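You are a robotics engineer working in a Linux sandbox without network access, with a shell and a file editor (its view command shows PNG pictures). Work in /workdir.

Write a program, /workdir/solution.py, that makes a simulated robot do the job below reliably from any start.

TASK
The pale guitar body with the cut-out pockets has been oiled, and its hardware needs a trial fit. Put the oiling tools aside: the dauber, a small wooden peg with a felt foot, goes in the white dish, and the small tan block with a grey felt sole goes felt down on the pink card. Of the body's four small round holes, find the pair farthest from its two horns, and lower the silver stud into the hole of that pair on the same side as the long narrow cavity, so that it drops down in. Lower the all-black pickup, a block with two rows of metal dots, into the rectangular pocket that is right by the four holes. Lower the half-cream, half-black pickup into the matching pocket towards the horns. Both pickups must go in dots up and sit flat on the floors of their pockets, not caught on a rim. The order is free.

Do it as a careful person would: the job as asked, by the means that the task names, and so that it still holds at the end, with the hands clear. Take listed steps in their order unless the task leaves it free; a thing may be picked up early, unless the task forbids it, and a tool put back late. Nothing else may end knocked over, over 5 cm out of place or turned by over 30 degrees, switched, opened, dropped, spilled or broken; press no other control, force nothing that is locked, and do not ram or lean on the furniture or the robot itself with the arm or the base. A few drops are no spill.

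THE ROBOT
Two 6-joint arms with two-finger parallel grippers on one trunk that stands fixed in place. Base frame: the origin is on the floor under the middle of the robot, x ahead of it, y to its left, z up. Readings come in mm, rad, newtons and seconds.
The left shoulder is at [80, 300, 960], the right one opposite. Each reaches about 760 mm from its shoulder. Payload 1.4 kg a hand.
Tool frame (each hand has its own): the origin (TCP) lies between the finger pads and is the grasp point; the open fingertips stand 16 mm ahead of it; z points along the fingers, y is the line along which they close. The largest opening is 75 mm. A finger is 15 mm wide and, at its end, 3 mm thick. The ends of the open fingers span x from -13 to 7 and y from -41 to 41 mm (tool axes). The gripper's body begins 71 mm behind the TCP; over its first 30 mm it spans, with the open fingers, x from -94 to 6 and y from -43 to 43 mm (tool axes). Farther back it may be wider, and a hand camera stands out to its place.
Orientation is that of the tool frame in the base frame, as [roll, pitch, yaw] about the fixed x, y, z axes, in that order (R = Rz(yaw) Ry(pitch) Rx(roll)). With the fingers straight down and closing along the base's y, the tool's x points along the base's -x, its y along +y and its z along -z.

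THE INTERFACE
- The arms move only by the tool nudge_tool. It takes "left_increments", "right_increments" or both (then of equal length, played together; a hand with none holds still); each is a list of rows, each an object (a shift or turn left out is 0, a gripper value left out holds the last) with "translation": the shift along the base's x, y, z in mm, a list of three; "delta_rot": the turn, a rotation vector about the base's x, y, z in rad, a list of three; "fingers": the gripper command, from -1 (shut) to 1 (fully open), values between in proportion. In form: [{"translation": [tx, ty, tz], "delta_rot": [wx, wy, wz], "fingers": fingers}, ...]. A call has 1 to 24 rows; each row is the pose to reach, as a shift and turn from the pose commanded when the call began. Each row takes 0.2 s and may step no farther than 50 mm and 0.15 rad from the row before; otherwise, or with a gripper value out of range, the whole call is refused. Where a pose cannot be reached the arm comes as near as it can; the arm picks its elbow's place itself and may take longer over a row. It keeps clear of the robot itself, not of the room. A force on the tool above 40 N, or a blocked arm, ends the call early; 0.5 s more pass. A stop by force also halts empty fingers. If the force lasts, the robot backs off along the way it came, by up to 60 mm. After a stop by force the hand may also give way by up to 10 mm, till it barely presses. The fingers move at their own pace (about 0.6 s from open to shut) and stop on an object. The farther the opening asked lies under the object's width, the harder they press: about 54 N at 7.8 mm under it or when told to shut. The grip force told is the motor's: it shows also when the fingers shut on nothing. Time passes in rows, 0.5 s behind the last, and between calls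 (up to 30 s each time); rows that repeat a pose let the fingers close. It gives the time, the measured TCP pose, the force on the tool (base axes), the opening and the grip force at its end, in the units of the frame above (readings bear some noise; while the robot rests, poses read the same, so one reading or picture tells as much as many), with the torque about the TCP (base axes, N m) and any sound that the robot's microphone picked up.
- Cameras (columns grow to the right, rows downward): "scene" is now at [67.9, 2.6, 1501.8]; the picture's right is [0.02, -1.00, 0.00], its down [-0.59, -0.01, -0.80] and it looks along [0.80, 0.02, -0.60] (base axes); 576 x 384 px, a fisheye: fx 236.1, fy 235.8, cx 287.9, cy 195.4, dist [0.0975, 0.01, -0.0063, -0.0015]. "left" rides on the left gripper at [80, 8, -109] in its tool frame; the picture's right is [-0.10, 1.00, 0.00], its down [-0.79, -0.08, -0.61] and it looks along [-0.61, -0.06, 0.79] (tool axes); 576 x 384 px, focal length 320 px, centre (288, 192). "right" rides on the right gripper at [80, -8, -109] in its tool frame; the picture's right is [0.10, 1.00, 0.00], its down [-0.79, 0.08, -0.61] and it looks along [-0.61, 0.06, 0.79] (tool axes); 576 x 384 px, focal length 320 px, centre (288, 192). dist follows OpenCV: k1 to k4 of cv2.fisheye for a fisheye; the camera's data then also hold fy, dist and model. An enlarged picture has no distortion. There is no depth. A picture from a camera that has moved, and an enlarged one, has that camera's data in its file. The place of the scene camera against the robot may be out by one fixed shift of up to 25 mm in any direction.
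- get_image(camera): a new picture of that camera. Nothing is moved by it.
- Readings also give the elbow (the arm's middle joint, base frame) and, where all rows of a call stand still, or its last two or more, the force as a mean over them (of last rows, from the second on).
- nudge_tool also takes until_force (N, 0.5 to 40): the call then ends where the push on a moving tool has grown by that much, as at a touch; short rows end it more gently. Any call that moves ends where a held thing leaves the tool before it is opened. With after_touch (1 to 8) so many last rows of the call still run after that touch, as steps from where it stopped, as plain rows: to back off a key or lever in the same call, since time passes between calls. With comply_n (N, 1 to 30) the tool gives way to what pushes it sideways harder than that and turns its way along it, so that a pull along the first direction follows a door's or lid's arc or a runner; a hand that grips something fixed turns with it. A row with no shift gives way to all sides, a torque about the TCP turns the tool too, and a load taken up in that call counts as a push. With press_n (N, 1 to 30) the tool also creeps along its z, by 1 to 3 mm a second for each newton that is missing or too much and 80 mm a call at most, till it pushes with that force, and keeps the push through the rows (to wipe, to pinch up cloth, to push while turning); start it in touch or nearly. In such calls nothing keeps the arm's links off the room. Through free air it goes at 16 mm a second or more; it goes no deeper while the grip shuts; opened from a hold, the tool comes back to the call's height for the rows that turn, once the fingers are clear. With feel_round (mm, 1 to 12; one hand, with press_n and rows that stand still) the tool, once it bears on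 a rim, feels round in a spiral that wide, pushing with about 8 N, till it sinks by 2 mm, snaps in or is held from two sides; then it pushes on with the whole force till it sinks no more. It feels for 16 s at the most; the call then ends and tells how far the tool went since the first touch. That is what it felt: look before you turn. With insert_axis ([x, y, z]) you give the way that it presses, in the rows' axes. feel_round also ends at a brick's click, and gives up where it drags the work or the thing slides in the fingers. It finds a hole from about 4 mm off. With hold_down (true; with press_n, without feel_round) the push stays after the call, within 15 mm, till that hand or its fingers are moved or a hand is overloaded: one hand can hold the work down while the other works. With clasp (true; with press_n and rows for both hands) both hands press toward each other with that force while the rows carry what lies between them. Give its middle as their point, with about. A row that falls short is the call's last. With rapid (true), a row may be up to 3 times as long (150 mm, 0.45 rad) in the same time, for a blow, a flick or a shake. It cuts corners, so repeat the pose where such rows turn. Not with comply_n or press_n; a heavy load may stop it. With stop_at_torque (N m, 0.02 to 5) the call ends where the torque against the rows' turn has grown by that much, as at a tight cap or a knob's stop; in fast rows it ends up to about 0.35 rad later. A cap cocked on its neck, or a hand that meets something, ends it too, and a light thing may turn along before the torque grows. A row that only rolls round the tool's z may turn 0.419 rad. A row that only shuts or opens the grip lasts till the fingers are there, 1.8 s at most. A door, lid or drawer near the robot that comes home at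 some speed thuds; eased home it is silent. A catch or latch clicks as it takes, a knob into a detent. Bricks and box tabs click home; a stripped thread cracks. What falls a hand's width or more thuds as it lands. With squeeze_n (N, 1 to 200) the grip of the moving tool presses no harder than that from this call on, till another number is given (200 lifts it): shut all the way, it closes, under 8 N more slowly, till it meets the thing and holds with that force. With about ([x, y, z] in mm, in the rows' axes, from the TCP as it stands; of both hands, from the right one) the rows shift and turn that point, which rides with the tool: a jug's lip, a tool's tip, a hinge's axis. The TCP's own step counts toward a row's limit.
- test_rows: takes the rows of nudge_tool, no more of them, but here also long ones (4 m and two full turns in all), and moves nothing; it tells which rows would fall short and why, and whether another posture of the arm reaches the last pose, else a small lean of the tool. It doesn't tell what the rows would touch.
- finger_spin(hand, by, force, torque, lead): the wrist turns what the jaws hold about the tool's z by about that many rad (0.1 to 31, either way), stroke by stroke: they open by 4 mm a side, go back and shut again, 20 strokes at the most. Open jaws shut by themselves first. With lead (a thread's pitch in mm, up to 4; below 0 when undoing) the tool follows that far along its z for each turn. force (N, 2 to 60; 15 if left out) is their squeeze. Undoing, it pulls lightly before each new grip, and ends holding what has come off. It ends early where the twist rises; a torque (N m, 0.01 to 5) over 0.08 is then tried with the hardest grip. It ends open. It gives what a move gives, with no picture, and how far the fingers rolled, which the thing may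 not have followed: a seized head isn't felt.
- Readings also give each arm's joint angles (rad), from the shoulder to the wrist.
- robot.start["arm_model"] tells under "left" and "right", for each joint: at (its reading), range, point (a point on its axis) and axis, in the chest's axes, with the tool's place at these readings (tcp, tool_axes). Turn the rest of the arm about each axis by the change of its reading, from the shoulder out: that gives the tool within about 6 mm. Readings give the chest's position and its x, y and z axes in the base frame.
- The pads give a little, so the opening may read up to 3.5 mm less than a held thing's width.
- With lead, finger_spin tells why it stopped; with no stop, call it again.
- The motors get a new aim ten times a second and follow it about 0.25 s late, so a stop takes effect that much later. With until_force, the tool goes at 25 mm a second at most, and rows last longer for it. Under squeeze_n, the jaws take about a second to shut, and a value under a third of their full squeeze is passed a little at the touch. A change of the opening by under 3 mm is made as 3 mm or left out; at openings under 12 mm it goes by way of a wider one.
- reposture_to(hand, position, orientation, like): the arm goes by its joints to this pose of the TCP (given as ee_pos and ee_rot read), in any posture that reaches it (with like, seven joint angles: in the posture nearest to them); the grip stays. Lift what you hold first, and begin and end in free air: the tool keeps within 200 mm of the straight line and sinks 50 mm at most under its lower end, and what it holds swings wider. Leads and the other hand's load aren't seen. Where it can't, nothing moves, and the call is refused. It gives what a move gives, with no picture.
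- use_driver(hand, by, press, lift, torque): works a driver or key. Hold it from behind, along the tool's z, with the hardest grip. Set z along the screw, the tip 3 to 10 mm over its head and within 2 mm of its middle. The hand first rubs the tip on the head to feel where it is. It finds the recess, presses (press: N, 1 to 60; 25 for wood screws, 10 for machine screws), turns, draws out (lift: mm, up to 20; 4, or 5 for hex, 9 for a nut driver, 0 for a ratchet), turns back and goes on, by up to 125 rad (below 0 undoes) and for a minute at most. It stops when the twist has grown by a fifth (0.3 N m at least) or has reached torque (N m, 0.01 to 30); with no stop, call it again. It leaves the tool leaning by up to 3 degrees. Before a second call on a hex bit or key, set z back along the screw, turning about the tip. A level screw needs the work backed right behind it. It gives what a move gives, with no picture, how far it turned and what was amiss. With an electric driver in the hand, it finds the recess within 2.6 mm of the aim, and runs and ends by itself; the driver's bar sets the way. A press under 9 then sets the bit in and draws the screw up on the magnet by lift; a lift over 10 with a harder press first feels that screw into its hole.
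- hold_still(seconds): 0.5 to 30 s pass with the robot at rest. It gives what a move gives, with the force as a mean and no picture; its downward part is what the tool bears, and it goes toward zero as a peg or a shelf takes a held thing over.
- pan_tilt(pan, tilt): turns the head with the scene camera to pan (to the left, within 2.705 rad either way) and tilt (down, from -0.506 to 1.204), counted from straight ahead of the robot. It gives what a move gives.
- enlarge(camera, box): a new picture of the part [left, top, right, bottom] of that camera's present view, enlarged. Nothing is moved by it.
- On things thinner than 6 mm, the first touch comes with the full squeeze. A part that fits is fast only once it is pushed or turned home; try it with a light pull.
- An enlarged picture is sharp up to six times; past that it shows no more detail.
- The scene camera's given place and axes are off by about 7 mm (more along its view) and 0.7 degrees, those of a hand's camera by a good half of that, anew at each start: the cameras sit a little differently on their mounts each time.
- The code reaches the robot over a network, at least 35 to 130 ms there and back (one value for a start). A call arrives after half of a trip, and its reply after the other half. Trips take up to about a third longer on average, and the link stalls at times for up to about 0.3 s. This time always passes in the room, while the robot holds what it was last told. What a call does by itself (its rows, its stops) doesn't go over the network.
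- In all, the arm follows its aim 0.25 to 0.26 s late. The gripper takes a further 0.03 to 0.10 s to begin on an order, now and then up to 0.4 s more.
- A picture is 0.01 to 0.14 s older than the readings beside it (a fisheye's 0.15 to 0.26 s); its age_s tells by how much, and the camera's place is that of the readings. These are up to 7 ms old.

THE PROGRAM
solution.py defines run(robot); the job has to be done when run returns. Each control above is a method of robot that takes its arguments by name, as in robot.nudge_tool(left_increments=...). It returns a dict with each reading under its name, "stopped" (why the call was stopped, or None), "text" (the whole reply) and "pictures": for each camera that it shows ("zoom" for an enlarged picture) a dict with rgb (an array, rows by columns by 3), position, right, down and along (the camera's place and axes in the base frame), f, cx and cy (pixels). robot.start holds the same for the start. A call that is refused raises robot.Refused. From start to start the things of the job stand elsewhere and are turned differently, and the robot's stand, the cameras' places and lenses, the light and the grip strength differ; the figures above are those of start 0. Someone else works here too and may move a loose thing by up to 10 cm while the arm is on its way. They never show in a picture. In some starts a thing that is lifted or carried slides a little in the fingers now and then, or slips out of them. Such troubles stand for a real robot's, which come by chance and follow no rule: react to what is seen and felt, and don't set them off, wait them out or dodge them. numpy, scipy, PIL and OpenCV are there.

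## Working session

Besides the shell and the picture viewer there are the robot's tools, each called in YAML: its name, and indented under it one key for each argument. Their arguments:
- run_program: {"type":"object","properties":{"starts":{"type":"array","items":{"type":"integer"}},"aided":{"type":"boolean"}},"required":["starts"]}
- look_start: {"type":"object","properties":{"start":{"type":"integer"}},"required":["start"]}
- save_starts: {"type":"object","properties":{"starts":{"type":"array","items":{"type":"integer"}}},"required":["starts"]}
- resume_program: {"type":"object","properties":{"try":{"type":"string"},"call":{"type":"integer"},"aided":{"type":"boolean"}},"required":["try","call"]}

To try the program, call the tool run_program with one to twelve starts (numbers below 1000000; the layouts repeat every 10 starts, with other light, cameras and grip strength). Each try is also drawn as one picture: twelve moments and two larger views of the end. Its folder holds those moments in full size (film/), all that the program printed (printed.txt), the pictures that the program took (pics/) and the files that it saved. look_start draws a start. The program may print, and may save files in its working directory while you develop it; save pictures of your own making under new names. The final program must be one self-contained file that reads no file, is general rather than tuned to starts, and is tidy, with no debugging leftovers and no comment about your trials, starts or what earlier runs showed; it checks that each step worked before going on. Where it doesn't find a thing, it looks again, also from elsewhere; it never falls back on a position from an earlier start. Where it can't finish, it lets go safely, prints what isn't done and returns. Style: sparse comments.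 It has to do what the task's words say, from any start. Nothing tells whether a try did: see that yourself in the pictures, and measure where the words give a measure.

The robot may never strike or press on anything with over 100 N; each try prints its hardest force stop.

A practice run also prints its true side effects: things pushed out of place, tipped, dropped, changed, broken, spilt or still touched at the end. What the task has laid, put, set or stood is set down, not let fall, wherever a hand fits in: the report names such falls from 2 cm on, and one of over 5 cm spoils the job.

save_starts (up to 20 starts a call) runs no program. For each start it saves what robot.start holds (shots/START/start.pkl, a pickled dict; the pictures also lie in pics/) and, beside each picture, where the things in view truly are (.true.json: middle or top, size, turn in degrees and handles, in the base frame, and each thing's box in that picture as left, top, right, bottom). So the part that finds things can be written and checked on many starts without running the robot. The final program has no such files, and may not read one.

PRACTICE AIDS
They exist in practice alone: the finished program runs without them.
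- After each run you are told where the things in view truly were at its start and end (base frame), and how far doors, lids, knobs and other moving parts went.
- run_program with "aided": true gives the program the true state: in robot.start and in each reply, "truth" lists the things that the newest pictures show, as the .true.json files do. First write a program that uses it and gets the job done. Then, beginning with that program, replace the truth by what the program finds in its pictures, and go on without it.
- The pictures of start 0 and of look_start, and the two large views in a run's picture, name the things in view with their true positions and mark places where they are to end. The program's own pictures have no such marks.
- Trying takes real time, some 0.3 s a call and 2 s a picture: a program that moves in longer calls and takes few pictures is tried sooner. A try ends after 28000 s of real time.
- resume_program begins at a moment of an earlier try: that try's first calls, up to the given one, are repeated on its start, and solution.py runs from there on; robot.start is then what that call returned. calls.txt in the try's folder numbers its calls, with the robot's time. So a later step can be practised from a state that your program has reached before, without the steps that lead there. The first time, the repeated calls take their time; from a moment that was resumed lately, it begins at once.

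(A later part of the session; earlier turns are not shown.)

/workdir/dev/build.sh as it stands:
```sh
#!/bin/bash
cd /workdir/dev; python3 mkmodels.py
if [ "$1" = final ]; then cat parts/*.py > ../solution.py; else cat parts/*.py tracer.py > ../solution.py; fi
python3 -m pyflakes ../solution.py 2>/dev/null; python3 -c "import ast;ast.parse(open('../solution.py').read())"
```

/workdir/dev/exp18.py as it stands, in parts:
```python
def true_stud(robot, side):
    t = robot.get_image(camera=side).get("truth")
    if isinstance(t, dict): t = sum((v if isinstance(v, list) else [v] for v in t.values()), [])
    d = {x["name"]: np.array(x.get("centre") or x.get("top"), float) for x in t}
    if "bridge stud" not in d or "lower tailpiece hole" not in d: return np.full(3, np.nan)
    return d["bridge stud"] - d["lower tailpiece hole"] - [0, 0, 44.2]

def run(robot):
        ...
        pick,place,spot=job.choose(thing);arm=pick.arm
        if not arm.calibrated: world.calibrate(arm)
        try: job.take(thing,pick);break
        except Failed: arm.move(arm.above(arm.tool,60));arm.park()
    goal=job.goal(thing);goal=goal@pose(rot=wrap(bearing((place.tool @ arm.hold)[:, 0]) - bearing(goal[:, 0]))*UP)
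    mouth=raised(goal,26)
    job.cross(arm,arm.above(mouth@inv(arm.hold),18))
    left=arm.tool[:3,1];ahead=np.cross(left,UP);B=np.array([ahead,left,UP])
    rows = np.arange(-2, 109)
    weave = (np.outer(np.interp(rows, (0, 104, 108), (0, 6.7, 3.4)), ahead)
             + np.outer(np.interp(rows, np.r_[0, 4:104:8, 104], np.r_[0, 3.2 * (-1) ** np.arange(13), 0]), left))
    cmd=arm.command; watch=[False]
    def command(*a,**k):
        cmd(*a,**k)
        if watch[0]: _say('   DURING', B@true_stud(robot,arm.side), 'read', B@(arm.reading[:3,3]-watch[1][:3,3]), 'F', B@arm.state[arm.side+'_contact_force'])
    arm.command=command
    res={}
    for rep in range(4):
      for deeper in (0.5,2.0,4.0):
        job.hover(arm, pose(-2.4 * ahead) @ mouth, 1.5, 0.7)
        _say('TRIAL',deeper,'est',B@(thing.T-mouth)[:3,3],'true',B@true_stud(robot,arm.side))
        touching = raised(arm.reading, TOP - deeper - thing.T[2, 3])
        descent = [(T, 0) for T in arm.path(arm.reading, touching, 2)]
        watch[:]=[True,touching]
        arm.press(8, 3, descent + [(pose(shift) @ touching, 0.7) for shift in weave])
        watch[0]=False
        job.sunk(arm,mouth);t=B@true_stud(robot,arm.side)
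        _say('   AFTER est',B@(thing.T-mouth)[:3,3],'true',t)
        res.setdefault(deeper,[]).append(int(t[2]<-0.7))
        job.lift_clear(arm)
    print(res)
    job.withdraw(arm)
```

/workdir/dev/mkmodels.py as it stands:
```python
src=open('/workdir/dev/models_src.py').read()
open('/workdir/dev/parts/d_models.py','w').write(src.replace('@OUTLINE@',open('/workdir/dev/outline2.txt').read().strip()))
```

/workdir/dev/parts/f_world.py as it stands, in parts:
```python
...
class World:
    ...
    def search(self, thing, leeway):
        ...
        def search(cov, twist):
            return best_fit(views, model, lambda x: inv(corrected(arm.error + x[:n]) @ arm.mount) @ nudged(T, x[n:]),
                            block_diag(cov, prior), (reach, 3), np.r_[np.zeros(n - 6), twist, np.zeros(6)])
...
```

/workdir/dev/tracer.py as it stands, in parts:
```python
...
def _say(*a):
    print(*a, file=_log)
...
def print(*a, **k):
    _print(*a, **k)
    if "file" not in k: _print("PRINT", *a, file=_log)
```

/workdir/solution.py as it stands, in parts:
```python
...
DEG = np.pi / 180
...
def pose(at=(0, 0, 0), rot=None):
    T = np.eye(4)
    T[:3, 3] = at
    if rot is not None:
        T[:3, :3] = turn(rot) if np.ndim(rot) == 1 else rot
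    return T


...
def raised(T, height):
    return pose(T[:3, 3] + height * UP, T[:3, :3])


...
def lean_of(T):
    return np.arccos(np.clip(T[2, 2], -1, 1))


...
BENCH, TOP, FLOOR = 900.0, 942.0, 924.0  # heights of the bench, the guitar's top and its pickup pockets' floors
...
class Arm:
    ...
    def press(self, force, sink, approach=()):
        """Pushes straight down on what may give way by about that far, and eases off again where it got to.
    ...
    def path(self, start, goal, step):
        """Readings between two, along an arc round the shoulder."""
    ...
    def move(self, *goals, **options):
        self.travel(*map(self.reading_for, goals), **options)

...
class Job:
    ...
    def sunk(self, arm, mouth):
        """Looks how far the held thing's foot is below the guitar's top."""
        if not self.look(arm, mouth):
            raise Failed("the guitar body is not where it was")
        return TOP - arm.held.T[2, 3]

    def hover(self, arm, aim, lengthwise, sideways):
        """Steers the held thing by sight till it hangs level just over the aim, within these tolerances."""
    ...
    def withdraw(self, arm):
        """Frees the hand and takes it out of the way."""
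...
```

```bash
cd /workdir/dev; ./build.sh; grep -hE "^TRIAL|DURING|AFTER" ../runs/044_start82/trace.txt | head -64 | cut -c1-120
```

```text
TRIAL 0.5 est [-3.5 -1.1  5.9] true [-1.4 -0.3  3.8]
   DURING [ 0.8 -0.5 -0.2] read [1.9 0.4 2.3] F [-3.7 -0.8  0.2]
   DURING [ 0.8 -0.5 -0.2] read [ 2.5 -2.   2. ] F [-5.   1.4  0.1]
   DURING [ 1.7 -1.1 -0.2] read [2.8 0.2 2.2] F [-6.8 -1.8 -0.8]
   DURING [ 2.5 -1.6 -0.2] read [ 4.1 -2.6  2.4] F [-7.2  0.3 -1.1]
   DURING [ 3.9 -1.4 -0.2] read [ 5.1 -1.5  0.6] F [ 2.9 -1.   9.9]
   DURING [ 3.9 -1.4 -0.2] read [ 4.8 -2.7 -0.1] F [ 3.7  0.3 10.5]
   DURING [ 3.9 -1.4 -0.2] read [ 5.2 -2.8  3.2] F [ 1.1 -0.9  0.9]
   AFTER est [ 4.2 -1.4  1.2] true [ 3.9 -1.4 -0.2]
TRIAL 2.0 est [-3.8  0.1  1. ] true [-2.8 -0.6 -0.2]
   DURING [-2.2  0.3 -0.2] read [0.6 1.9 2.3] F [-4.2 -0.7 -0.5]
   DURING [-0.8  0.5 -0.2] read [ 2.5 -0.1  2.3] F [-5.2  0.4 -0.1]
   DURING [ 0.  -0.  -1.2] read [2.9 2.  1.7] F [-5.3 -1.2 -0.2]
   DURING [ 0.8 -0.6 -1.2] read [ 3.8 -0.8  1.5] F [-7.2  0.4 -0.7]
   DURING [ 0.  -0.  -2.2] read [ 2.6 -0.5 -0.9] F [1.  0.1 4.9]
   DURING [ 0.  -0.  -3.2] read [ 2.2 -0.5 -3.6] F [-0.3  0.3  5.8]
   DURING [ 0.  -0.  -4.2] read [ 2.9 -0.9 -0.9] F [4.1 0.4 0.8]
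   AFTER est [-0.2 -0.7 -2.9] true [ 0.  -0.  -4.2]
TRIAL 4.0 est [-2.9 -0.5 -1.2] true [-1.4 -0.3 -2.2]
   DURING [-1.4 -0.3 -2.2] read [0.1 3.1 2.4] F [-3.8 -0.4 -4. ]
   DURING [-1.4 -0.3 -1.2] read [0.1 0.1 2.8] F [-4.2  0.3 -2.3]
   DURING [ 6.7 -0.8 12.8] read [ 7.3  2.3 16.5] F [-3.  -0.4 -0.8]
   DURING [ 7.8  0.9 15.8] read [ 8.4  0.6 19.3] F [-4.3  2.  -1.1]
   DURING [-3.6 -0.   0.8] read [-2.   0.7  3.1] F [-8.1  0.1 -1.2]
   DURING [-3.6 -0.  -0.2] read [-2.7  0.4  2.3] F [5.3 0.5 5.7]
   DURING [ 7.8  0.9 16.8] read [ 8.3  0.6 20.5] F [8.9 1.3 1.6]
   AFTER est [11.1  0.9 17.2] true [ 7.8  0.9 16.8]
TRIAL 0.5 est [-2.6 -0.5  3.4] true [-3.6 -0.   1.8]
   DURING [-3.6 -0.   0.8] read [0.2 0.2 1.1] F [-1.8 -2.3  0.6]
   DURING [-3.6 -0.   0.8] read [ 0.7 -2.6  1.2] F [0.4 0.8 1.1]
   DURING [-1.7  1.1 -0.2] read [2.2 0.8 0.5] F [-4.2 -0.9 -0.5]
   DURING [-1.4 -0.3 -0.2] read [ 2.9 -2.6  0.3] F [-3.5 -0.2  0. ]
   DURING [ 0.  -0.  -0.2] read [ 3.1 -2.4 -0.4] F [8.6 0.3 7.6]
   DURING [ 0.  -0.  -0.2] read [ 2.1 -2.  -1.8] F [2.3 0.2 8.7]
   DURING [-1.4 -0.3  0.8] read [ 2.1 -2.1  2.1] F [ 1.3  0.3 -0.9]
   AFTER est [ 0.6 -0.9  1.5] true [-1.4 -0.3  0.8]
TRIAL 2.0 est [-3.5 -0.4  3.4] true [-4.2 -0.9  1.8]
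   DURING [-1.4 -0.3 -1.2] read [1.9 2.9 2.1] F [-4.8  0.   0.1]
   DURING [-1.4 -0.3 -1.2] read [2.1 0.2 2.1] F [-5.9  0.3 -0.2]
   DURING [-1.4 -0.3 -1.2] read [2.3 2.8 2. ] F [-6.2 -1.3 -1.1]
   DURING [-1.4 -0.3 -1.2] read [2.5 0.  2. ] F [-4.2  0.6  1.5]
   DURING [-1.4 -0.3 -1.2] read [1.8 0.6 0.2] F [4.2 0.5 7.1]
   DURING [-1.4 -0.3 -3.2] read [ 1.5  0.1 -1.8] F [-0.5  0.2  5.6]
   DURING [-1.4 -0.3 -3.2] read [2.1 0.3 0.8] F [-8.   0.4 -3.9]
   AFTER est [-3.2 -0.4 -2.9] true [-1.4 -0.3 -3.2]
TRIAL 4.0 est [-2.2 -0.1  1.3] true [-0.8  0.6  2.8]
   DURING [-1.4 -0.3 -0.2] read [-0.6 -0.4  1.6] F [-0.3 -0.1  1. ]
   DURING [-2.8 -0.6 -1.2] read [-0.8 -3.2  0.8] F [-6.1  0.7 -0.4]
   DURING [-2.8 -0.6 -1.2] read [-0.5 -0.4  1.2] F [-6.  -0.1  0.2]
   DURING [-2.8 -0.6 -1.2] read [ 0.  -3.2  0.9] F [-9.5 -0.2 -1.3]
   DURING [-2.8 -0.6 -1.2] read [-1.  -2.3 -0.3] F [ 3.6 -0.1  7.1]
   DURING [-2.8 -0.6 -2.2] read [-2.  -2.3 -2.1] F [ 2.1 -0.1  8.4]
   DURING [-2.8 -0.6 -2.2] read [-0.8 -1.8  0.8] F [-5.1 -0.7 -3.8]
   AFTER est [-3.7  0.2 -2.4] true [-2.8 -0.6 -2.2]
TRIAL 0.5 est [-3.7 -0.2  2.2] true [-2.2  0.3  2.8]
   DURING [-3.6 -0.  -0.2] read [-1.1  0.2 -0.5] F [-2.9 -1.7  0.6]
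   DURING [-2.2  0.3 -0.2] read [-0.2 -2.4 -1.3] F [-5.8  0.7 -0.8]
   DURING [-2.2  0.3 -0.2] read [ 0.7  0.5 -1.1] F [-2.6 -0.9 -1. ]
   DURING [ 0.5  0.8 -0.2] read [ 2.9 -2.  -0.5] F [-5.7  0.3 -2.5]
   DURING [ 1.4  0.3 -0.2] read [ 2.9 -1.  -2.1] F [-2.1 -0.9  1.6]
   DURING [ 1.4  0.3 -0.2] read [ 2.2 -1.8 -3.1] F [-0.6 -0.2  6.3]
   DURING [0.  0.  0.8] read [ 2.2 -2.5  0.5] F [-7.4  0.8 -4.6]
   AFTER est [-0.1 -0.5  0.3] true [0.  0.  0.8]
TRIAL 2.0 est [-2.9  0.   1.9] true [-2.2  0.3  0.8]
```

```bash
cd /workdir/dev; python3 - <<'EOF'
s=open('exp18.py').read()
head=s[:s.index("    rows = np.arange(-2, 109)")]
body='''    rows = np.arange(-2, 109)
    res={}
    variants={'A':(0.5,2.4,6.7),'B':(2.5,3.0,7.5),'C':(4.5,3.0,8.0)}
    for rep in range(6):
      for name,(deeper,back,length) in variants.items():
        weave = (np.outer(np.interp(rows, (0, 104, 108), (0, length, back+1)), ahead)
             + np.outer(np.interp(rows, np.r_[0, 4:104:8, 104], np.r_[0, 3.2 * (-1) ** np.arange(13), 0]), left))
        job.hover(arm, pose(-back * ahead) @ mouth, 1.5, 0.7)
        _say('TRIAL',name,'est',B@(thing.T-mouth)[:3,3],'true',B@true_stud(robot,arm.side))
        touching = raised(arm.reading, TOP - deeper - thing.T[2, 3])
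        descent = [(T, 0) for T in arm.path(arm.reading, touching, 2)]
        arm.press(8, 3, descent + [(pose(shift) @ touching, 0.7) for shift in weave])
        job.sunk(arm,mouth);t=B@true_stud(robot,arm.side)
        _say('   AFTER',name,'est',B@(thing.T-mouth)[:3,3],'true',t,'lean %.1f'%(lean_of(thing.T)/DEG))
        res.setdefault(name,[]).append(int(t[2]<-0.7))
        for _ in range(6):
            arm.move(raised(arm.tool,12))
            if job.sunk(arm,mouth)<-6: break
    print(res)
    job.withdraw(arm)
'''
open('exp19.py','w').write(head+body)
EOF
cat parts/*.py tracer.py exp19.py > ../solution.py
```

```text
(no output)
```

run_program:
  starts: [82,62,44,55,58,56]
  aided: true

```text
start 82: the program ran to its end; ended at 850 s after 643 calls; force stops 0; side effects: none; picture: runs/045_start82/film.png
truly, at the start (base frame, mm): lower tailpiece hole top [522.0, 28.0, 916.0], turned -15.0 degrees; felt oil dauber middle [564.0, -163.0, 943.0], turned -90.0 degrees; felt waxing block middle [530.0, 140.0, 958.0], turned -90.0 degrees; black pickup middle [474.0, 311.0, 910.0], turned -49.0 degrees; bridge pickup pocket top [563.0, -55.0, 924.0], turned -90.0 degrees; cream striped pickup middle [460.0, -270.0, 910.0], turned -90.0 degrees; neck pickup pocket top [564.0, -153.0, 924.0], turned -90.0 degrees; tool drawer middle [600.0, 370.0, 740.0], slid to 0.0 (shut 0.0, open 360.0); hardware drawer middle [600.0, -410.0, 740.0], slid to 0.0 (shut 0.0, open 360.0); guitar body middle [569.0, -56.0, 921.0], turned -90.0 degrees; drilled stud holder middle [705.0, -400.0, 911.0], turned -108.0 degrees; clamp drawer middle [600.0, -20.0, 740.0], slid to 0.0 (shut 0.0, open 360.0)
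truly, at the end (base frame, mm): bridge stud middle [556.0, -247.0, 918.0], turned -99.0 degrees; lower tailpiece hole top [521.0, 28.0, 916.0], turned -15.0 degrees; felt oil dauber middle [564.0, -163.0, 943.0], turned -90.0 degrees; white oil dish middle [538.0, -420.0, 918.0], turned -34.0 degrees; felt waxing block middle [530.0, 140.0, 958.0], turned -90.0 degrees; build card middle [542.0, 436.0, 901.0], turned -59.0 degrees; black pickup middle [474.0, 311.0, 910.0], turned -49.0 degrees; bridge pickup pocket top [563.0, -55.0, 924.0], turned -90.0 degrees; cream striped pickup middle [460.0, -270.0, 910.0], turned -90.0 degrees; neck pickup pocket top [564.0, -153.0, 924.0], turned -90.0 degrees; wooden mallet middle [712.0, 505.0, 930.0], turned 88.0 degrees
truly, parts that move: tool drawer slides from 0 (shut) to 360 (open) mm: 0 at the start, 0 to 0 on the way, 0 at the end; hardware drawer slides from 0 (shut) to 360 (open) mm: 0 at the start, 0 to 0 on the way, 0 at the end; clamp drawer slides from 0 (shut) to 360 (open) mm: 0 at the start, 0 to 0 on the way, 0 at the end
{'A': [0, 0, 0, 0, 0, 1], 'B': [1, 0, 1, 0, 1, 0], 'C': [1, 0, 1, 1, 0, 1]}

start 62: the program ran to its end; ended at 812 s after 587 calls; force stops 0; side effects: none; picture: runs/045_start62/film.png
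truly, at the start (base frame, mm): bridge stud middle [550.0, -250.0, 918.0], turned -90.0 degrees; lower tailpiece hole top [522.0, 28.0, 916.0], turned -15.0 degrees; felt oil dauber middle [564.0, -163.0, 943.0], turned -90.0 degrees; felt waxing block middle [530.0, 140.0, 958.0], turned -90.0 degrees; build card middle [542.0, 436.0, 901.0], turned -59.0 degrees; black pickup middle [474.0, 311.0, 910.0], turned -49.0 degrees; bridge pickup pocket top [563.0, -55.0, 924.0], turned -90.0 degrees; cream striped pickup middle [460.0, -270.0, 910.0], turned -90.0 degrees; neck pickup pocket top [564.0, -153.0, 924.0], turned -90.0 degrees; tool drawer middle [600.0, 370.0, 740.0], slid to 0.0 (shut 0.0, open 360.0); hardware drawer middle [600.0, -410.0, 740.0], slid to 0.0 (shut 0.0, open 360.0); guitar body middle [569.0, -56.0, 921.0], turned -90.0 degrees; drilled stud holder middle [705.0, -400.0, 911.0], turned -108.0 degrees; clamp drawer middle [600.0, -20.0, 740.0], slid to 0.0 (shut 0.0, open 360.0)
truly, at the end (base frame, mm): bridge stud middle [557.0, -249.0, 918.0], turned -98.0 degrees; lower tailpiece hole top [522.0, 29.0, 916.0], turned -15.0 degrees; felt oil dauber middle [564.0, -163.0, 943.0], turned -90.0 degrees; white oil dish middle [538.0, -420.0, 918.0], turned -34.0 degrees; felt waxing block middle [530.0, 140.0, 958.0], turned -90.0 degrees; build card middle [542.0, 436.0, 901.0], turned -59.0 degrees; black pickup middle [474.0, 311.0, 910.0], turned -49.0 degrees; bridge pickup pocket top [563.0, -55.0, 924.0], turned -90.0 degrees; cream striped pickup middle [460.0, -270.0, 910.0], turned -90.0 degrees; neck pickup pocket top [564.0, -153.0, 924.0], turned -90.0 degrees; wooden mallet middle [712.0, 505.0, 930.0], turned 88.0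 degrees
truly, parts that move: tool drawer slides from 0 (shut) to 360 (open) mm: 0 at the start, 0 to 0 on the way, 0 at the end; hardware drawer slides from 0 (shut) to 360 (open) mm: 0 at the start, 0 to 0 on the way, 0 at the end; clamp drawer slides from 0 (shut) to 360 (open) mm: 0 at the start, 0 to 0 on the way, 0 at the end
{'A': [0, 1, 0, 0, 0, 0], 'B': [1, 0, 1, 1, 1, 0], 'C': [0, 1, 0, 0, 1, 1]}

start 44: the program ran to its end; ended at 929 s after 813 calls; force stops 0; side effects: none; picture: runs/045_start44/film.png
truly, at the start (base frame, mm): lower tailpiece hole top [572.0, 78.0, 916.0], turned -15.0 degrees; felt oil dauber middle [614.0, -113.0, 943.0], turned -90.0 degrees; felt waxing block middle [580.0, 190.0, 958.0], turned -90.0 degrees; build card middle [502.0, 415.0, 901.0], turned 172.0 degrees; black pickup middle [593.0, 260.0, 910.0], turned 95.0 degrees; bridge pickup pocket top [613.0, -5.0, 924.0], turned -90.0 degrees; cream striped pickup middle [510.0, -220.0, 910.0], turned -90.0 degrees; neck pickup pocket top [614.0, -103.0, 924.0], turned -90.0 degrees; hardware drawer middle [650.0, -360.0, 740.0], slid to 0.0 (shut 0.0, open 360.0); tool drawer middle [650.0, 420.0, 740.0], slid to 0.0 (shut 0.0, open 360.0); guitar body middle [619.0, -6.0, 921.0], turned -90.0 degrees; drilled stud holder middle [755.0, -350.0, 911.0], turned -108.0 degrees; clamp drawer middle [650.0, 30.0, 740.0], slid to 0.0 (shut 0.0, open 360.0)
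truly, at the end (base frame, mm): bridge stud middle [598.0, -203.0, 918.0], turned -91.0 degrees; lower tailpiece hole top [554.0, 65.0, 916.0], turned -12.0 degrees; felt oil dauber middle [609.0, -123.0, 943.0], turned -86.0 degrees; white oil dish middle [599.0, -400.0, 918.0], turned 128.0 degrees; felt waxing block middle [556.0, 177.0, 958.0], turned -86.0 degrees; build card middle [502.0, 415.0, 901.0], turned 172.0 degrees; black pickup middle [593.0, 260.0, 910.0], turned 95.0 degrees; bridge pickup pocket top [601.0, -15.0, 924.0], turned -86.0 degrees; cream striped pickup middle [510.0, -220.0, 910.0], turned -90.0 degrees; neck pickup pocket top [609.0, -113.0, 924.0], turned -86.0 degrees
truly, parts that move: hardware drawer slides from 0 (shut) to 360 (open) mm: 0 at the start, 0 to 0 on the way, 0 at the end; tool drawer slides from 0 (shut) to 360 (open) mm: 0 at the start, 0 to 0 on the way, 0 at the end; clamp drawer slides from 0 (shut) to 360 (open) mm: 0 at the start, 0 to 0 on the way, 0 at the end
{'A': [1, 1, 1, 0, 1, 1], 'B': [1, 1, 1, 0, 1, 1], 'C': [0, 1, 1, 1, 1, 1]}

start 55: the program ran to its end; ended at 887 s after 782 calls; force stops 0; side effects: none; picture: runs/045_start55/film.png
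truly, at the start (base frame, mm): lower tailpiece hole top [522.0, 28.0, 916.0], turned -15.0 degrees; felt oil dauber middle [564.0, -163.0, 943.0], turned -90.0 degrees; white oil dish middle [591.0, -431.0, 918.0], turned -80.0 degrees; felt waxing block middle [530.0, 140.0, 958.0], turned -90.0 degrees; build card middle [439.0, 428.0, 901.0], turned 177.0 degrees; black pickup middle [468.0, 315.0, 910.0], turned 127.0 degrees; bridge pickup pocket top [563.0, -55.0, 924.0], turned -90.0 degrees; cream striped pickup middle [460.0, -270.0, 910.0], turned -90.0 degrees; neck pickup pocket top [564.0, -153.0, 924.0], turned -90.0 degrees; tool drawer middle [600.0, 370.0, 740.0], slid to 0.0 (shut 0.0, open 360.0); hardware drawer middle [600.0, -410.0, 740.0], slid to 0.0 (shut 0.0, open 360.0); guitar body middle [569.0, -56.0, 921.0], turned -90.0 degrees; drilled stud holder middle [705.0, -400.0, 911.0], turned -108.0 degrees; clamp drawer middle [600.0, -20.0, 740.0], slid to 0.0 (shut 0.0, open 360.0)
truly, at the end (base frame, mm): bridge stud middle [555.0, -247.0, 918.0], turned -96.0 degrees; lower tailpiece hole top [521.0, 28.0, 916.0], turned -15.0 degrees; felt oil dauber middle [564.0, -163.0, 943.0], turned -90.0 degrees; white oil dish middle [591.0, -431.0, 918.0], turned -80.0 degrees; felt waxing block middle [530.0, 140.0, 958.0], turned -90.0 degrees; build card middle [439.0, 428.0, 901.0], turned 177.0 degrees; black pickup middle [468.0, 315.0, 910.0], turned 127.0 degrees; bridge pickup pocket top [563.0, -55.0, 924.0], turned -90.0 degrees; cream striped pickup middle [460.0, -270.0, 910.0], turned -90.0 degrees; neck pickup pocket top [564.0, -153.0, 924.0], turned -90.0 degrees
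truly, parts that move: tool drawer slides from 0 (shut) to 360 (open) mm: 0 at the start, 0 to 0 on the way, 0 at the end; hardware drawer slides from 0 (shut) to 360 (open) mm: 0 at the start, 0 to 0 on the way, 0 at the end; clamp drawer slides from 0 (shut) to 360 (open) mm: 0 at the start, 0 to 0 on the way, 0 at the end
{'A': [1, 0, 0, 0, 0, 1], 'B': [0, 1, 1, 1, 1, 0], 'C': [0, 1, 1, 1, 0, 1]}

start 58: the program ran to its end; ended at 937 s after 769 calls; force stops 0; side effects: none; picture: runs/045_start58/film.png
truly, at the start (base frame, mm): bridge stud middle [550.0, -200.0, 918.0], turned -90.0 degrees; lower tailpiece hole top [522.0, 78.0, 916.0], turned -15.0 degrees; felt oil dauber middle [564.0, -113.0, 943.0], turned -90.0 degrees; felt waxing block middle [530.0, 190.0, 958.0], turned -90.0 degrees; build card middle [447.0, 302.0, 901.0], turned 76.0 degrees; black pickup middle [559.0, 351.0, 910.0], turned 31.0 degrees; bridge pickup pocket top [563.0, -5.0, 924.0], turned -90.0 degrees; cream striped pickup middle [460.0, -220.0, 910.0], turned -90.0 degrees; neck pickup pocket top [564.0, -103.0, 924.0], turned -90.0 degrees; hardware drawer middle [600.0, -360.0, 740.0], slid to 0.0 (shut 0.0, open 360.0); tool drawer middle [600.0, 420.0, 740.0], slid to 0.0 (shut 0.0, open 360.0); guitar body middle [569.0, -6.0, 921.0], turned -90.0 degrees; drilled stud holder middle [705.0, -350.0, 911.0], turned -108.0 degrees; clamp drawer middle [600.0, 30.0, 740.0], slid to 0.0 (shut 0.0, open 360.0)
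truly, at the end (base frame, mm): bridge stud middle [535.0, -207.0, 906.0], turned -66.0 degrees; lower tailpiece hole top [522.0, 78.0, 916.0], turned -15.0 degrees; felt oil dauber middle [564.0, -113.0, 943.0], turned -90.0 degrees; white oil dish middle [584.0, -450.0, 918.0], turned 3.0 degrees; felt waxing block middle [530.0, 190.0, 958.0], turned -90.0 degrees; build card middle [447.0, 302.0, 901.0], turned 76.0 degrees; black pickup middle [559.0, 351.0, 910.0], turned 31.0 degrees; bridge pickup pocket top [563.0, -5.0, 924.0], turned -90.0 degrees; cream striped pickup middle [460.0, -220.0, 910.0], turned -90.0 degrees; neck pickup pocket top [564.0, -103.0, 924.0], turned -90.0 degrees; wooden mallet middle [712.0, 555.0, 930.0], turned 88.0 degrees
truly, parts that move: hardware drawer slides from 0 (shut) to 360 (open) mm: 0 at the start, 0 to 0 on the way, 0 at the end; tool drawer slides from 0 (shut) to 360 (open) mm: 0 at the start, 0 to 0 on the way, 0 at the end; clamp drawer slides from 0 (shut) to 360 (open) mm: 0 at the start, 0 to 0 on the way, 0 at the end
{'A': [1, 1, 0, 0, 1, 1], 'B': [1, 0, 1, 0, 1, 1], 'C': [0, 0, 1, 0, 0, 1]}

start 56: the program ran to its end; ended at 825 s after 648 calls; force stops 0; side effects: none; picture: runs/045_start56/film.png
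truly, at the start (base frame, mm): lower tailpiece hole top [572.0, -22.0, 916.0], turned -15.0 degrees; felt oil dauber middle [614.0, -213.0, 943.0], turned -90.0 degrees; felt waxing block middle [580.0, 90.0, 958.0], turned -90.0 degrees; build card middle [633.0, 349.0, 901.0], turned 88.0 degrees; black pickup middle [686.0, 230.0, 910.0], turned -19.0 degrees; bridge pickup pocket top [613.0, -105.0, 924.0], turned -90.0 degrees; neck pickup pocket top [614.0, -203.0, 924.0], turned -90.0 degrees; tool drawer middle [650.0, 320.0, 740.0], slid to 0.0 (shut 0.0, open 360.0); hardware drawer middle [650.0, -460.0, 740.0], slid to 0.0 (shut 0.0, open 360.0); guitar body middle [619.0, -106.0, 921.0], turned -90.0 degrees; clamp drawer middle [650.0, -70.0, 740.0], slid to 0.0 (shut 0.0, open 360.0); drilled stud holder middle [755.0, -450.0, 911.0], turned -108.0 degrees; wooden mallet middle [762.0, 455.0, 930.0], turned 88.0 degrees
truly, at the end (base frame, mm): bridge stud middle [583.0, -297.0, 906.0], turned -96.0 degrees; lower tailpiece hole top [569.0, -23.0, 916.0], turned -15.0 degrees; felt oil dauber middle [613.0, -214.0, 943.0], turned -89.0 degrees; white oil dish middle [636.0, -383.0, 918.0], turned -77.0 degrees; felt waxing block middle [576.0, 88.0, 958.0], turned -89.0 degrees; build card middle [633.0, 349.0, 901.0], turned 88.0 degrees; black pickup middle [686.0, 230.0, 910.0], turned -19.0 degrees; bridge pickup pocket top [611.0, -106.0, 924.0], turned -89.0 degrees; cream striped pickup middle [510.0, -320.0, 910.0], turned -90.0 degrees; neck pickup pocket top [613.0, -204.0, 924.0], turned -89.0 degrees
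truly, parts that move: tool drawer slides from 0 (shut) to 360 (open) mm: 0 at the start, 0 to 0 on the way, 0 at the end; hardware drawer slides from 0 (shut) to 360 (open) mm: 0 at the start, 0 to 0 on the way, 0 at the end; clamp drawer slides from 0 (shut) to 360 (open) mm: 0 at the start, 0 to 0 on the way, 0 at the end
{'A': [1, 1, 1, 0, 0, 0], 'B': [1, 1, 0, 0, 0, 1], 'C': [0, 0, 1, 1, 1, 0]}
```

```bash
cd /workdir/dev; ./build.sh; for s in 58 56 55; do echo == $s; tail -n 24 ../runs/045_start$s/trace.txt | cut -c1-175; done
```

```text
== 58
TRUE [('bridge stud', [521.0, 76.0, 958.0], 6), ('lower tailpiece hole', [522.0, 78.0, 916.0], None)]
    send r 4 t 911.5 miss [ -0.1  -0.3 -11. ] gap 11.4 F [-11.3, -8.1, -10.8] room 0.43 [-55.1  78.3  37.6] head 38.9 tilt 43.1 roll 0.5  
  held #311 share 0.87 hits 151 moved(cam) [-0.5  0.3  4.4] [-1.1 -0.1 -0.5] [-49.2  83.4  -1.1] yaw 26.9 lean 4.5 pad in thing [-4.4 -1.  34.4] 
  guitar True #312 share 0.86 hits 288 moved(cam) [0.4 1.3 0.2] [-0.1  0.   0. ] tool [-54.9  77.9  36.6] head 38.8 tilt 43.1 roll 0.4
LOOK stud along -2.60 across 0.27 over -2.14 rot [-2.8  3.6  0.3] elev 25 slide [-2.7  0.1  3.1  0.3 -0.  -0.3]
TRUE [('bridge stud', [522.0, 77.0, 964.0], 8), ('lower tailpiece hole', [522.0, 78.0, 916.0], None)]
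    send r 4 t 913.8 miss [ 1.3  0.7 17.9] gap 11.4 F [-2.9, -1.1, -2.5] room 0.31 [-53.6  78.8  66.6] head 38.8 tilt 44.7 roll 0.4  
  held #313 share 0.92 hits 127 moved(cam) [-0.5  0.7  5.8] [-2.1 -0.2 -0.5] [-47.1  84.2  28.3] yaw 26.8 lean 3.0 pad in thing [-4.1 -0.9 34.3] 
  guitar True #314 share 0.93 hits 330 moved(cam) [ 0.4 -1.4  0. ] [0.2 0.  0. ] tool [-53.4  78.6  68. ] head 38.8 tilt 44.8 roll 0.4
LOOK stud along -0.11 across -0.37 over 29.67 rot [-1.7  2.3  0.2] elev 23 slide [-2.5  0.   2.8  0.2 -0.  -0.3]
TRUE [('bridge stud', [523.0, 77.0, 989.0], 9), ('lower tailpiece hole', [522.0, 78.0, 916.0], None)]
PRINT {'A': [1, 1, 0, 0, 1, 1], 'B': [1, 0, 1, 0, 1, 1], 'C': [0, 0, 1, 0, 0, 1]}
    send r 4 t 918.0 miss [ 0.1 -0.7  2.2] gap 11.4 F [10.5, 8.1, 4.5] room 0.23 [-53.2  77.9 104. ] head 38.8 tilt 47.9 roll 0.2  
    send r 14 t 921.5 miss [-1.4  0.3 -0.7] gap 11.4 F [8.7, 2.5, 2.9] room 0.98 [ -34.1 -194.   101.2] head 10.8 tilt 47.7 roll -0.3  
    send r 5 t 923.1 miss [0.5 0.3 0.5] gap 11.4 F [1.2, 1.4, 2.7] room 1.16 [ -32.2 -193.9   14.3] head 11.0 tilt 47.8 roll 0.2  
    send r 4 t 924.5 miss [-0.6  0.1  1. ] gap 11.4 F [-2.2, 0.4, 0.2] room 1.14 [ -33.2 -194.1    5.7] head 10.9 tilt 47.7 roll 0.2  
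    send r 4 t 925.9 miss [0.1 0.2 1.3] gap 11.4 F [-0.5, 0.3, 1.8] room 1.13 [ -32.6 -194.1    2.2] head 10.9 tilt 47.7 roll 0.2  
    send r 4 t 927.4 miss [0.9 0.5 0.3] gap 11.4 F [2.5, 1.1, 1.4] room 1.11 [ -31.8 -193.7   -5.3] head 11.3 tilt 47.9 roll 0.2  
set_down ok
    send r 2 t 928.6 miss [-0.3  0.  -0.9] gap 23.4 F [0.2, -0.9, 1.5] room 1.10 [ -32.1 -193.7   -6.2] head 11.3 tilt 47.9 roll 0.2  
    send r 4 t 930.0 miss [ 0.4  0.2 -0.9] gap 23.4 F [1.7, 1.3, -2.1] room 1.12 [ -42.7 -195.8   17.9] head 11.3 tilt 48.0 roll 0.2  
put_back ok
    send r 4 t 931.4 miss [0.2 0.3 1.2] gap 23.4 F [0.9, 0.3, -2.8] room 1.19 [ -64.3 -199.9   69.1] head 11.4 tilt 48.0 roll 0.2  
    send r 23 t 936.6 miss [-2.8 -0.5  2.3] gap 23.4 F [-1.5, 2.7, -4.4] room 0.93 [-277.4 -550.3  157.3] head -47.6 tilt 34.6 roll -1.1  
== 56
PRESS [8 3] F [-3.5, -2.3, -1.6]  
  held #249 share 0.91 hits 157 moved(cam) [-0.3 -1.1  1.9] [ 0.  -0.1 -0.4] [-44.4  87.    1.4] yaw 26.6 lean 1.7 pad in thing [-2.9 -0.1 31.6] 
  guitar True #250 share 0.97 hits 394 moved(cam) [ 1.2 -0.2 -0. ] [ 0.1  0.1 -0. ] tool [-52.6  81.3  36.6] head 27.3 tilt 49.3 roll 0.6
LOOK stud along 3.78 across -0.15 over 1.67 rot [ 0.9 -1.5  0. ] elev 17 slide [-3.2  0.1  1.4  0.3 -0.  -0.3]
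TRUE [('bridge stud', [572.0, -22.0, 960.0], 15), ('lower tailpiece hole', [569.0, -23.0, 916.0], None)]
   AFTER C est [ 3.8 -0.   1.7] true [ 3.1 -0.6 -0.2] lean 1.8
    send r 4 t 803.6 miss [ 0.2 -1.1  1. ] gap 11.4 F [-2.6, -0.3, -2.2] room 0.79 [-52.5  80.2  49.7] head 27.3 tilt 49.2 roll 0.6  
  held #251 share 0.91 hits 140 moved(cam) [-0.5  1.3  4.2] [ 0.  -0.  -0.5] [-42.7  85.5  14.3] yaw 26.6 lean 1.6 pad in thing [-4.  -0.2 32.1] 
  guitar True #252 share 0.94 hits 400 moved(cam) [-0.8  0.  -0.3] [ 0. -0. -0.] tool [-52.7  81.   49.7] head 27.3 tilt 49.2 roll 0.7
LOOK stud along 4.58 across -0.40 over 14.23 rot [ 0.8 -1.4  0.1] elev 17 slide [-3.6  0.2  2.5  0.3 -0.  -0.4]
TRUE [('bridge stud', [571.0, -23.0, 974.0], 14), ('lower tailpiece hole', [569.0, -23.0, 916.0], None)]
PRINT {'A': [1, 1, 1, 0, 0, 0], 'B': [1, 1, 0, 0, 0, 1], 'C': [0, 0, 1, 1, 1, 0]}
    send r 4 t 807.3 miss [-0.1 -1.1 -2.8] gap 11.4 F [-6.1, -2.7, -3.7] room 0.56 [-52.8  79.9  97. ] head 27.1 tilt 48.8 roll 0.5  
    send r 14 t 810.7 miss [ 0.8 -0.7 -4.5] gap 11.4 F [5.4, 0.2, 0.6] room 0.79 [ -31.8 -193.9   95.3] head -0.3 tilt 46.7 roll 0.7  
    send r 5 t 812.2 miss [-1.7  1.1  3.2] gap 11.4 F [0.3, -0.6, 1.3] room 1.14 [ -34.1 -193.7   14.9] head -0.4 tilt 47.8 roll 0.6  
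    send r 4 t 813.6 miss [-0.9  0.1 -3.3] gap 11.4 F [0.2, -1.6, 2.5] room 1.16 [ -33.8 -194.3    2.1] head -0.5 tilt 47.2 roll 0.6  
    send r 4 t 815.0 miss [0.1 0.7 1.9] gap 11.4 F [-0.2, -0.4, 1.6] room 1.18 [ -32.4 -192.5   -5.9] head -0.2 tilt 47.7 roll 0.6  
    send r 4 t 816.4 miss [ 0.9 -0.7  1.6] gap 11.4 F [-3.7, 0.3, 1.9] room 1.19 [ -31.6 -191.8   -6.3] head -0.1 tilt 48.0 roll 0.6  
set_down ok
    send r 2 t 817.5 miss [ 0.  -0.1  0. ] gap 23.4 F [-1.3, 0.1, 1.5] room 1.19 [ -31.6 -191.9   -6.3] head -0.1 tilt 48.0 roll 0.6  
    send r 4 t 818.9 miss [ 0.2 -0.9 -3.5] gap 23.4 F [-0.6, 0.5, -3.2] room 1.18 [ -42.6 -192.3   15.3] head -0.2 tilt 47.8 roll 0.6  
put_back ok
    send r 4 t 820.3 miss [ 0.2 -0.1  1.1] gap 23.4 F [-0.2, 0.8, -2.2] room 1.12 [ -64.6 -192.5   66.4] head -0.3 tilt 47.9 roll 0.6  
    send r 20 t 824.9 miss [-1.4 -0.1  1.9] gap 23.4 F [1.3, -0.2, -2.2] room 0.93 [-324.7 -441.5  151.9] head -49.5 tilt 32.3 roll -2.1  
== 55
    send r 4 t 862.7 miss [  0.4   0.9 -11.3] gap 11.5 F [-2.2, -0.6, -4.2] room 0.62 [-53.6  77.9  34.9] head 33.9 tilt 40.8 roll 1.1  
  held #315 share 0.90 hits 129 moved(cam) [-0.8  3.   1.9] [ 0.1 -0.1 -0.9] [-48.4  81.5  -0.6] yaw 27.8 lean 1.8 pad in thing [-1.6 -0.2 31.1] 
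  guitar True #316 share 0.94 hits 379 moved(cam) [-0.9  0.3 -0.2] [ 0.  -0.1 -0. ] tool [-54.1  78.5  34.7] head 33.9 tilt 40.8 roll 1.2
LOOK stud along -2.86 across -0.53 over -0.80 rot [-1.   1.4  0.1] elev 23 slide [-2.   0.   1.   0.8 -0.  -0.8]
TRUE [('bridge stud', [520.0, 26.0, 959.0], 7), ('lower tailpiece hole', [521.0, 28.0, 916.0], None)]
    send r 4 t 864.6 miss [1.3 0.4 6.8] gap 11.5 F [-6.2, -3.2, -3.3] room 0.55 [-53.4  79.9  53.5] head 34.1 tilt 41.5 roll 1.2  
  held #317 share 0.97 hits 131 moved(cam) [-0.7  1.4  5.5] [-2.1 -0.5 -1. ] [-48.1  83.7  19.4] yaw 28.1 lean 1.2 pad in thing [-1.3 -0.1 29.8] 
  guitar True #318 share 1.00 hits 410 moved(cam) [ 0.7 -1.2  0.2] [0.1 0.1 0.1] tool [-52.9  79.5  54.5] head 34.0 tilt 41.5 roll 1.1
LOOK stud along -1.14 across -0.53 over 20.49 rot [-0.4  1.   0.2] elev 22 slide [-2.7 -0.  -0.2  0.6 -0.  -0.7]
TRUE [('bridge stud', [522.0, 27.0, 979.0], 8), ('lower tailpiece hole', [521.0, 28.0, 916.0], None)]
PRINT {'A': [1, 0, 0, 0, 0, 1], 'B': [0, 1, 1, 1, 1, 0], 'C': [0, 1, 1, 1, 0, 1]}
    send r 4 t 868.1 miss [-0.5 -0.6  0. ] gap 11.5 F [-11.1, -7.5, -7.4] room 0.28 [-53.3  78.9  98. ] head 34.0 tilt 41.6 roll 1.2  
    send r 14 t 871.5 miss [-0.6  0.7 -0.9] gap 11.5 F [5.0, 1.8, 2.8] room 0.87 [ -30.3 -192.4   97.1] head 5.1 tilt 41.9 roll 1.0  
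    send r 5 t 873.0 miss [-0.1  0.6  3.7] gap 11.5 F [0.5, 1.0, 2.5] room 1.21 [ -29.6 -193.9   13.6] head 4.6 tilt 42.9 roll 0.9  
    send r 4 t 874.4 miss [-0.9  0.8 -2.9] gap 11.5 F [-0.3, 0.0, 1.3] room 1.21 [ -30.6 -193.4    1.1] head 5.0 tilt 42.8 roll 0.9  
    send r 4 t 875.8 miss [0.6 0.6 0.5] gap 11.5 F [-0.5, -1.7, 2.0] room 1.20 [ -29.1 -192.5   -2.5] head 5.0 tilt 42.8 roll 0.9  
    send r 4 t 877.1 miss [ 0.8 -1.4  1.7] gap 11.5 F [0.8, -0.6, 2.0] room 1.19 [ -29.1 -192.1   -7.9] head 5.2 tilt 42.8 roll 1.0  
    send r 4 t 878.5 miss [1.3 0.9 1.5] gap 11.5 F [1.9, -0.2, 2.1] room 1.19 [ -28.4 -192.2   -8.1] head 4.8 tilt 43.0 roll 1.0  
set_down ok
    send r 2 t 879.6 miss [ 0.  -0.1 -0.1] gap 23.6 F [0.9, 0.6, 2.5] room 1.19 [ -28.4 -192.3   -8.2] head 4.9 tilt 43.0 roll 1.1  
    send r 4 t 881.0 miss [-0.9 -0.2  0.2] gap 23.6 F [6.8, 1.1, 1.3] room 1.21 [ -39.5 -193.6   16.9] head 4.9 tilt 42.8 roll 1.0  
put_back ok
    send r 4 t 882.3 miss [-0.7 -1.1  0.2] gap 23.6 F [0.2, 0.0, -2.9] room 1.17 [ -60.4 -196.7   67.2] head 4.8 tilt 42.8 roll 1.0  
    send r 21 t 887.1 miss [-1.6  1.4  0.9] gap 23.6 F [-1.0, 2.2, -4.1] room 0.94 [-273.2 -496.8  153.4] head -53.2 tilt 33.3 roll 2.8  
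```

```bash
cd /workdir/dev; cat > t28.py <<'EOF'
import re,glob
for d in sorted(glob.glob('/workdir/runs/045*')):
    out=[];tilt=None
    for l in open(d+'/trace.txt'):
        if l.startswith('TRUE'):
            m=re.search(r"stud', \[[^\]]*\], (\d+)",l); tilt=m[1] if m else '?'
        elif l.startswith('TRIAL'): out.append(f"{l[6]}{tilt}")
        elif 'AFTER' in l:
            z=float(re.search(r'true \[([^\]]*)\]',l)[1].split()[2]); out[-1]+=('+' if z<-0.7 else '-')+tilt
    print(d[-2:],' '.join(out))
EOF
python3 t28.py; cat t19.py | head -50; cat mont.py
```

```text
44 A1+1 B8+8 C9-9 A9+10 B10+9 C10+10 A9+10 B10+10 C10+10 A11-11 B10-11 C11+11 A11+10 B11+12 C11+11 A11+11 B11+11 C11+11
55 A0+0 B10-13 C11-12 A10-10 B10+10 C10+10 A9-10 B9+9 C10+9 A9-10 B10+10 C9+9 A9-10 B9+9 C9-10 A9+9 B9-10 C10+9
56 A0+0 B11+11 C14-15 A14+13 B14+13 C15-15 A13+12 B12-13 C13+13 A14-14 B14-15 C13+12 A13-14 B13-13 C12+12 A12-13 B13+13 C14-15
58 A1+1 B13+12 C11-12 A11+10 B11-12 C11-11 A11-11 B10+10 C10+9 A10-10 B10-11 C10-11 A10+10 B10+10 C10-11 A10+10 B10+10 C10+9
62 A0-0 B1+0 C12-13 A11+11 B12-13 C11+11 A11-11 B11+10 C11-11 A11-12 B11+11 C11-12 A10-10 B9+8 C10+9 A10-11 B10-11 C9+9
82 A0-1 B1+0 C10+10 A11-11 B10-11 C10-11 A11-11 B10+9 C10+9 A10-10 B10-11 C9+9 A9-10 B9+8 C8-9 A8+8 B8-8 C8+8
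from lib import *
import re,multiprocessing as mp,lib
cv2.setNumThreads(1)
def one(d):
    out=[];first=None
    for l in open(d+'/trace.txt'):
        m=re.match(r'\s+held.*?#(\d+) share ([\d.]+) hits (\d+)',l)
        if l.startswith('LOOK') and out and 'slide' in l and out[-1][-1] is None:
            out[-1][-1]=np.array(re.search(r'slide \[([^\]]*)\]',l)[1].split(),float)
        if not m: continue
        try: name,w,(arm,view),k=snap(f'{d}/snap_{int(m[1]):03d}.pkl')
        except Exception as e: continue
        new=first is None or not np.allclose(first,arm.first_hold)
        if not new: arm.hold=hold
        first=arm.first_hold
        res=[];f0=lib.fit
        def f(*aa,**kk):
            r=f0(*aa,**kk);res.append(r);return r
        lib.fit=f
        ok=True
        try: w.sight_held(arm,view)
        except Failed: ok=False
        lib.fit=f0;hold=arm.hold
        x=twist_between(pose(PAD),arm.hold@inv(first)@pose(PAD))
        r=min(res,key=lambda r:np.abs(r.x-x).sum())
        out.append([d[14:],int(m[1]),arm.held.name[:6],new,float(m[2]),r.share if ok else 0,x/[1,1,1,DEG,DEG,DEG],None])
    return out
if __name__=='__main__':
    ds=sorted(sum((glob.glob(f'/workdir/runs/{a}*') for a in sys.argv[2:]),[]))
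    with mp.Pool() as P: R=sum(P.map(one,ds,1),[])
    pickle.dump(R,open(sys.argv[1],'wb'))
    for tag,i,j in (('old',7,4),('new',6,5)):
        jumps=[(a[0],b[1],b[2],np.round(b[i]-a[i],1).tolist()) for a,b in zip(R,R[1:]) if not b[3] and a[i] is not None and b[i] is not None and (abs(b[i]-a[i])[4]>2 or np.linalg.norm((b[i]-a[i])[:3])>2)]
        print(tag,len(R),'share %.3f'%np.mean([r[j] for r in R]),'low',sum(r[j]<0.65 for r in R),'fail',sum(r[j]<0.5 for r in R),'jumps',len(jumps))
    for j in jumps: print(j)
    print('low:',[(r[0],r[1],r[2],r[4],round(r[5],2)) for r in R if r[5]<0.65])
import sys,cv2,numpy as np
def mont(files,out,cols=3,h=None):
    ims=[cv2.imread(f) if isinstance(f,str) else f for f in files]
    if h: ims=[cv2.resize(i,None,fx=h/i.shape[0],fy=h/i.shape[0],interpolation=cv2.INTER_AREA) for i in ims]
    H=max(i.shape[0] for i in ims);W=max(i.shape[1] for i in ims)
    rows=(len(ims)+cols-1)//cols
    M=np.zeros((rows*H,min(cols,len(ims))*W,3),np.uint8)
    for k,i in enumerate(ims):
        M[k//cols*H:k//cols*H+i.shape[0],k%cols*W:k%cols*W+i.shape[1]]=i
        if isinstance(files[k],str): cv2.putText(M,files[k].split('/')[-1][:-4],(k%cols*W+4,k//cols*H+14),0,0.45,(0,255,255),1)
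    cv2.imwrite(out,M)
if __name__=='__main__':
    mont(sys.argv[3:],sys.argv[1],int(sys.argv[2]))
```

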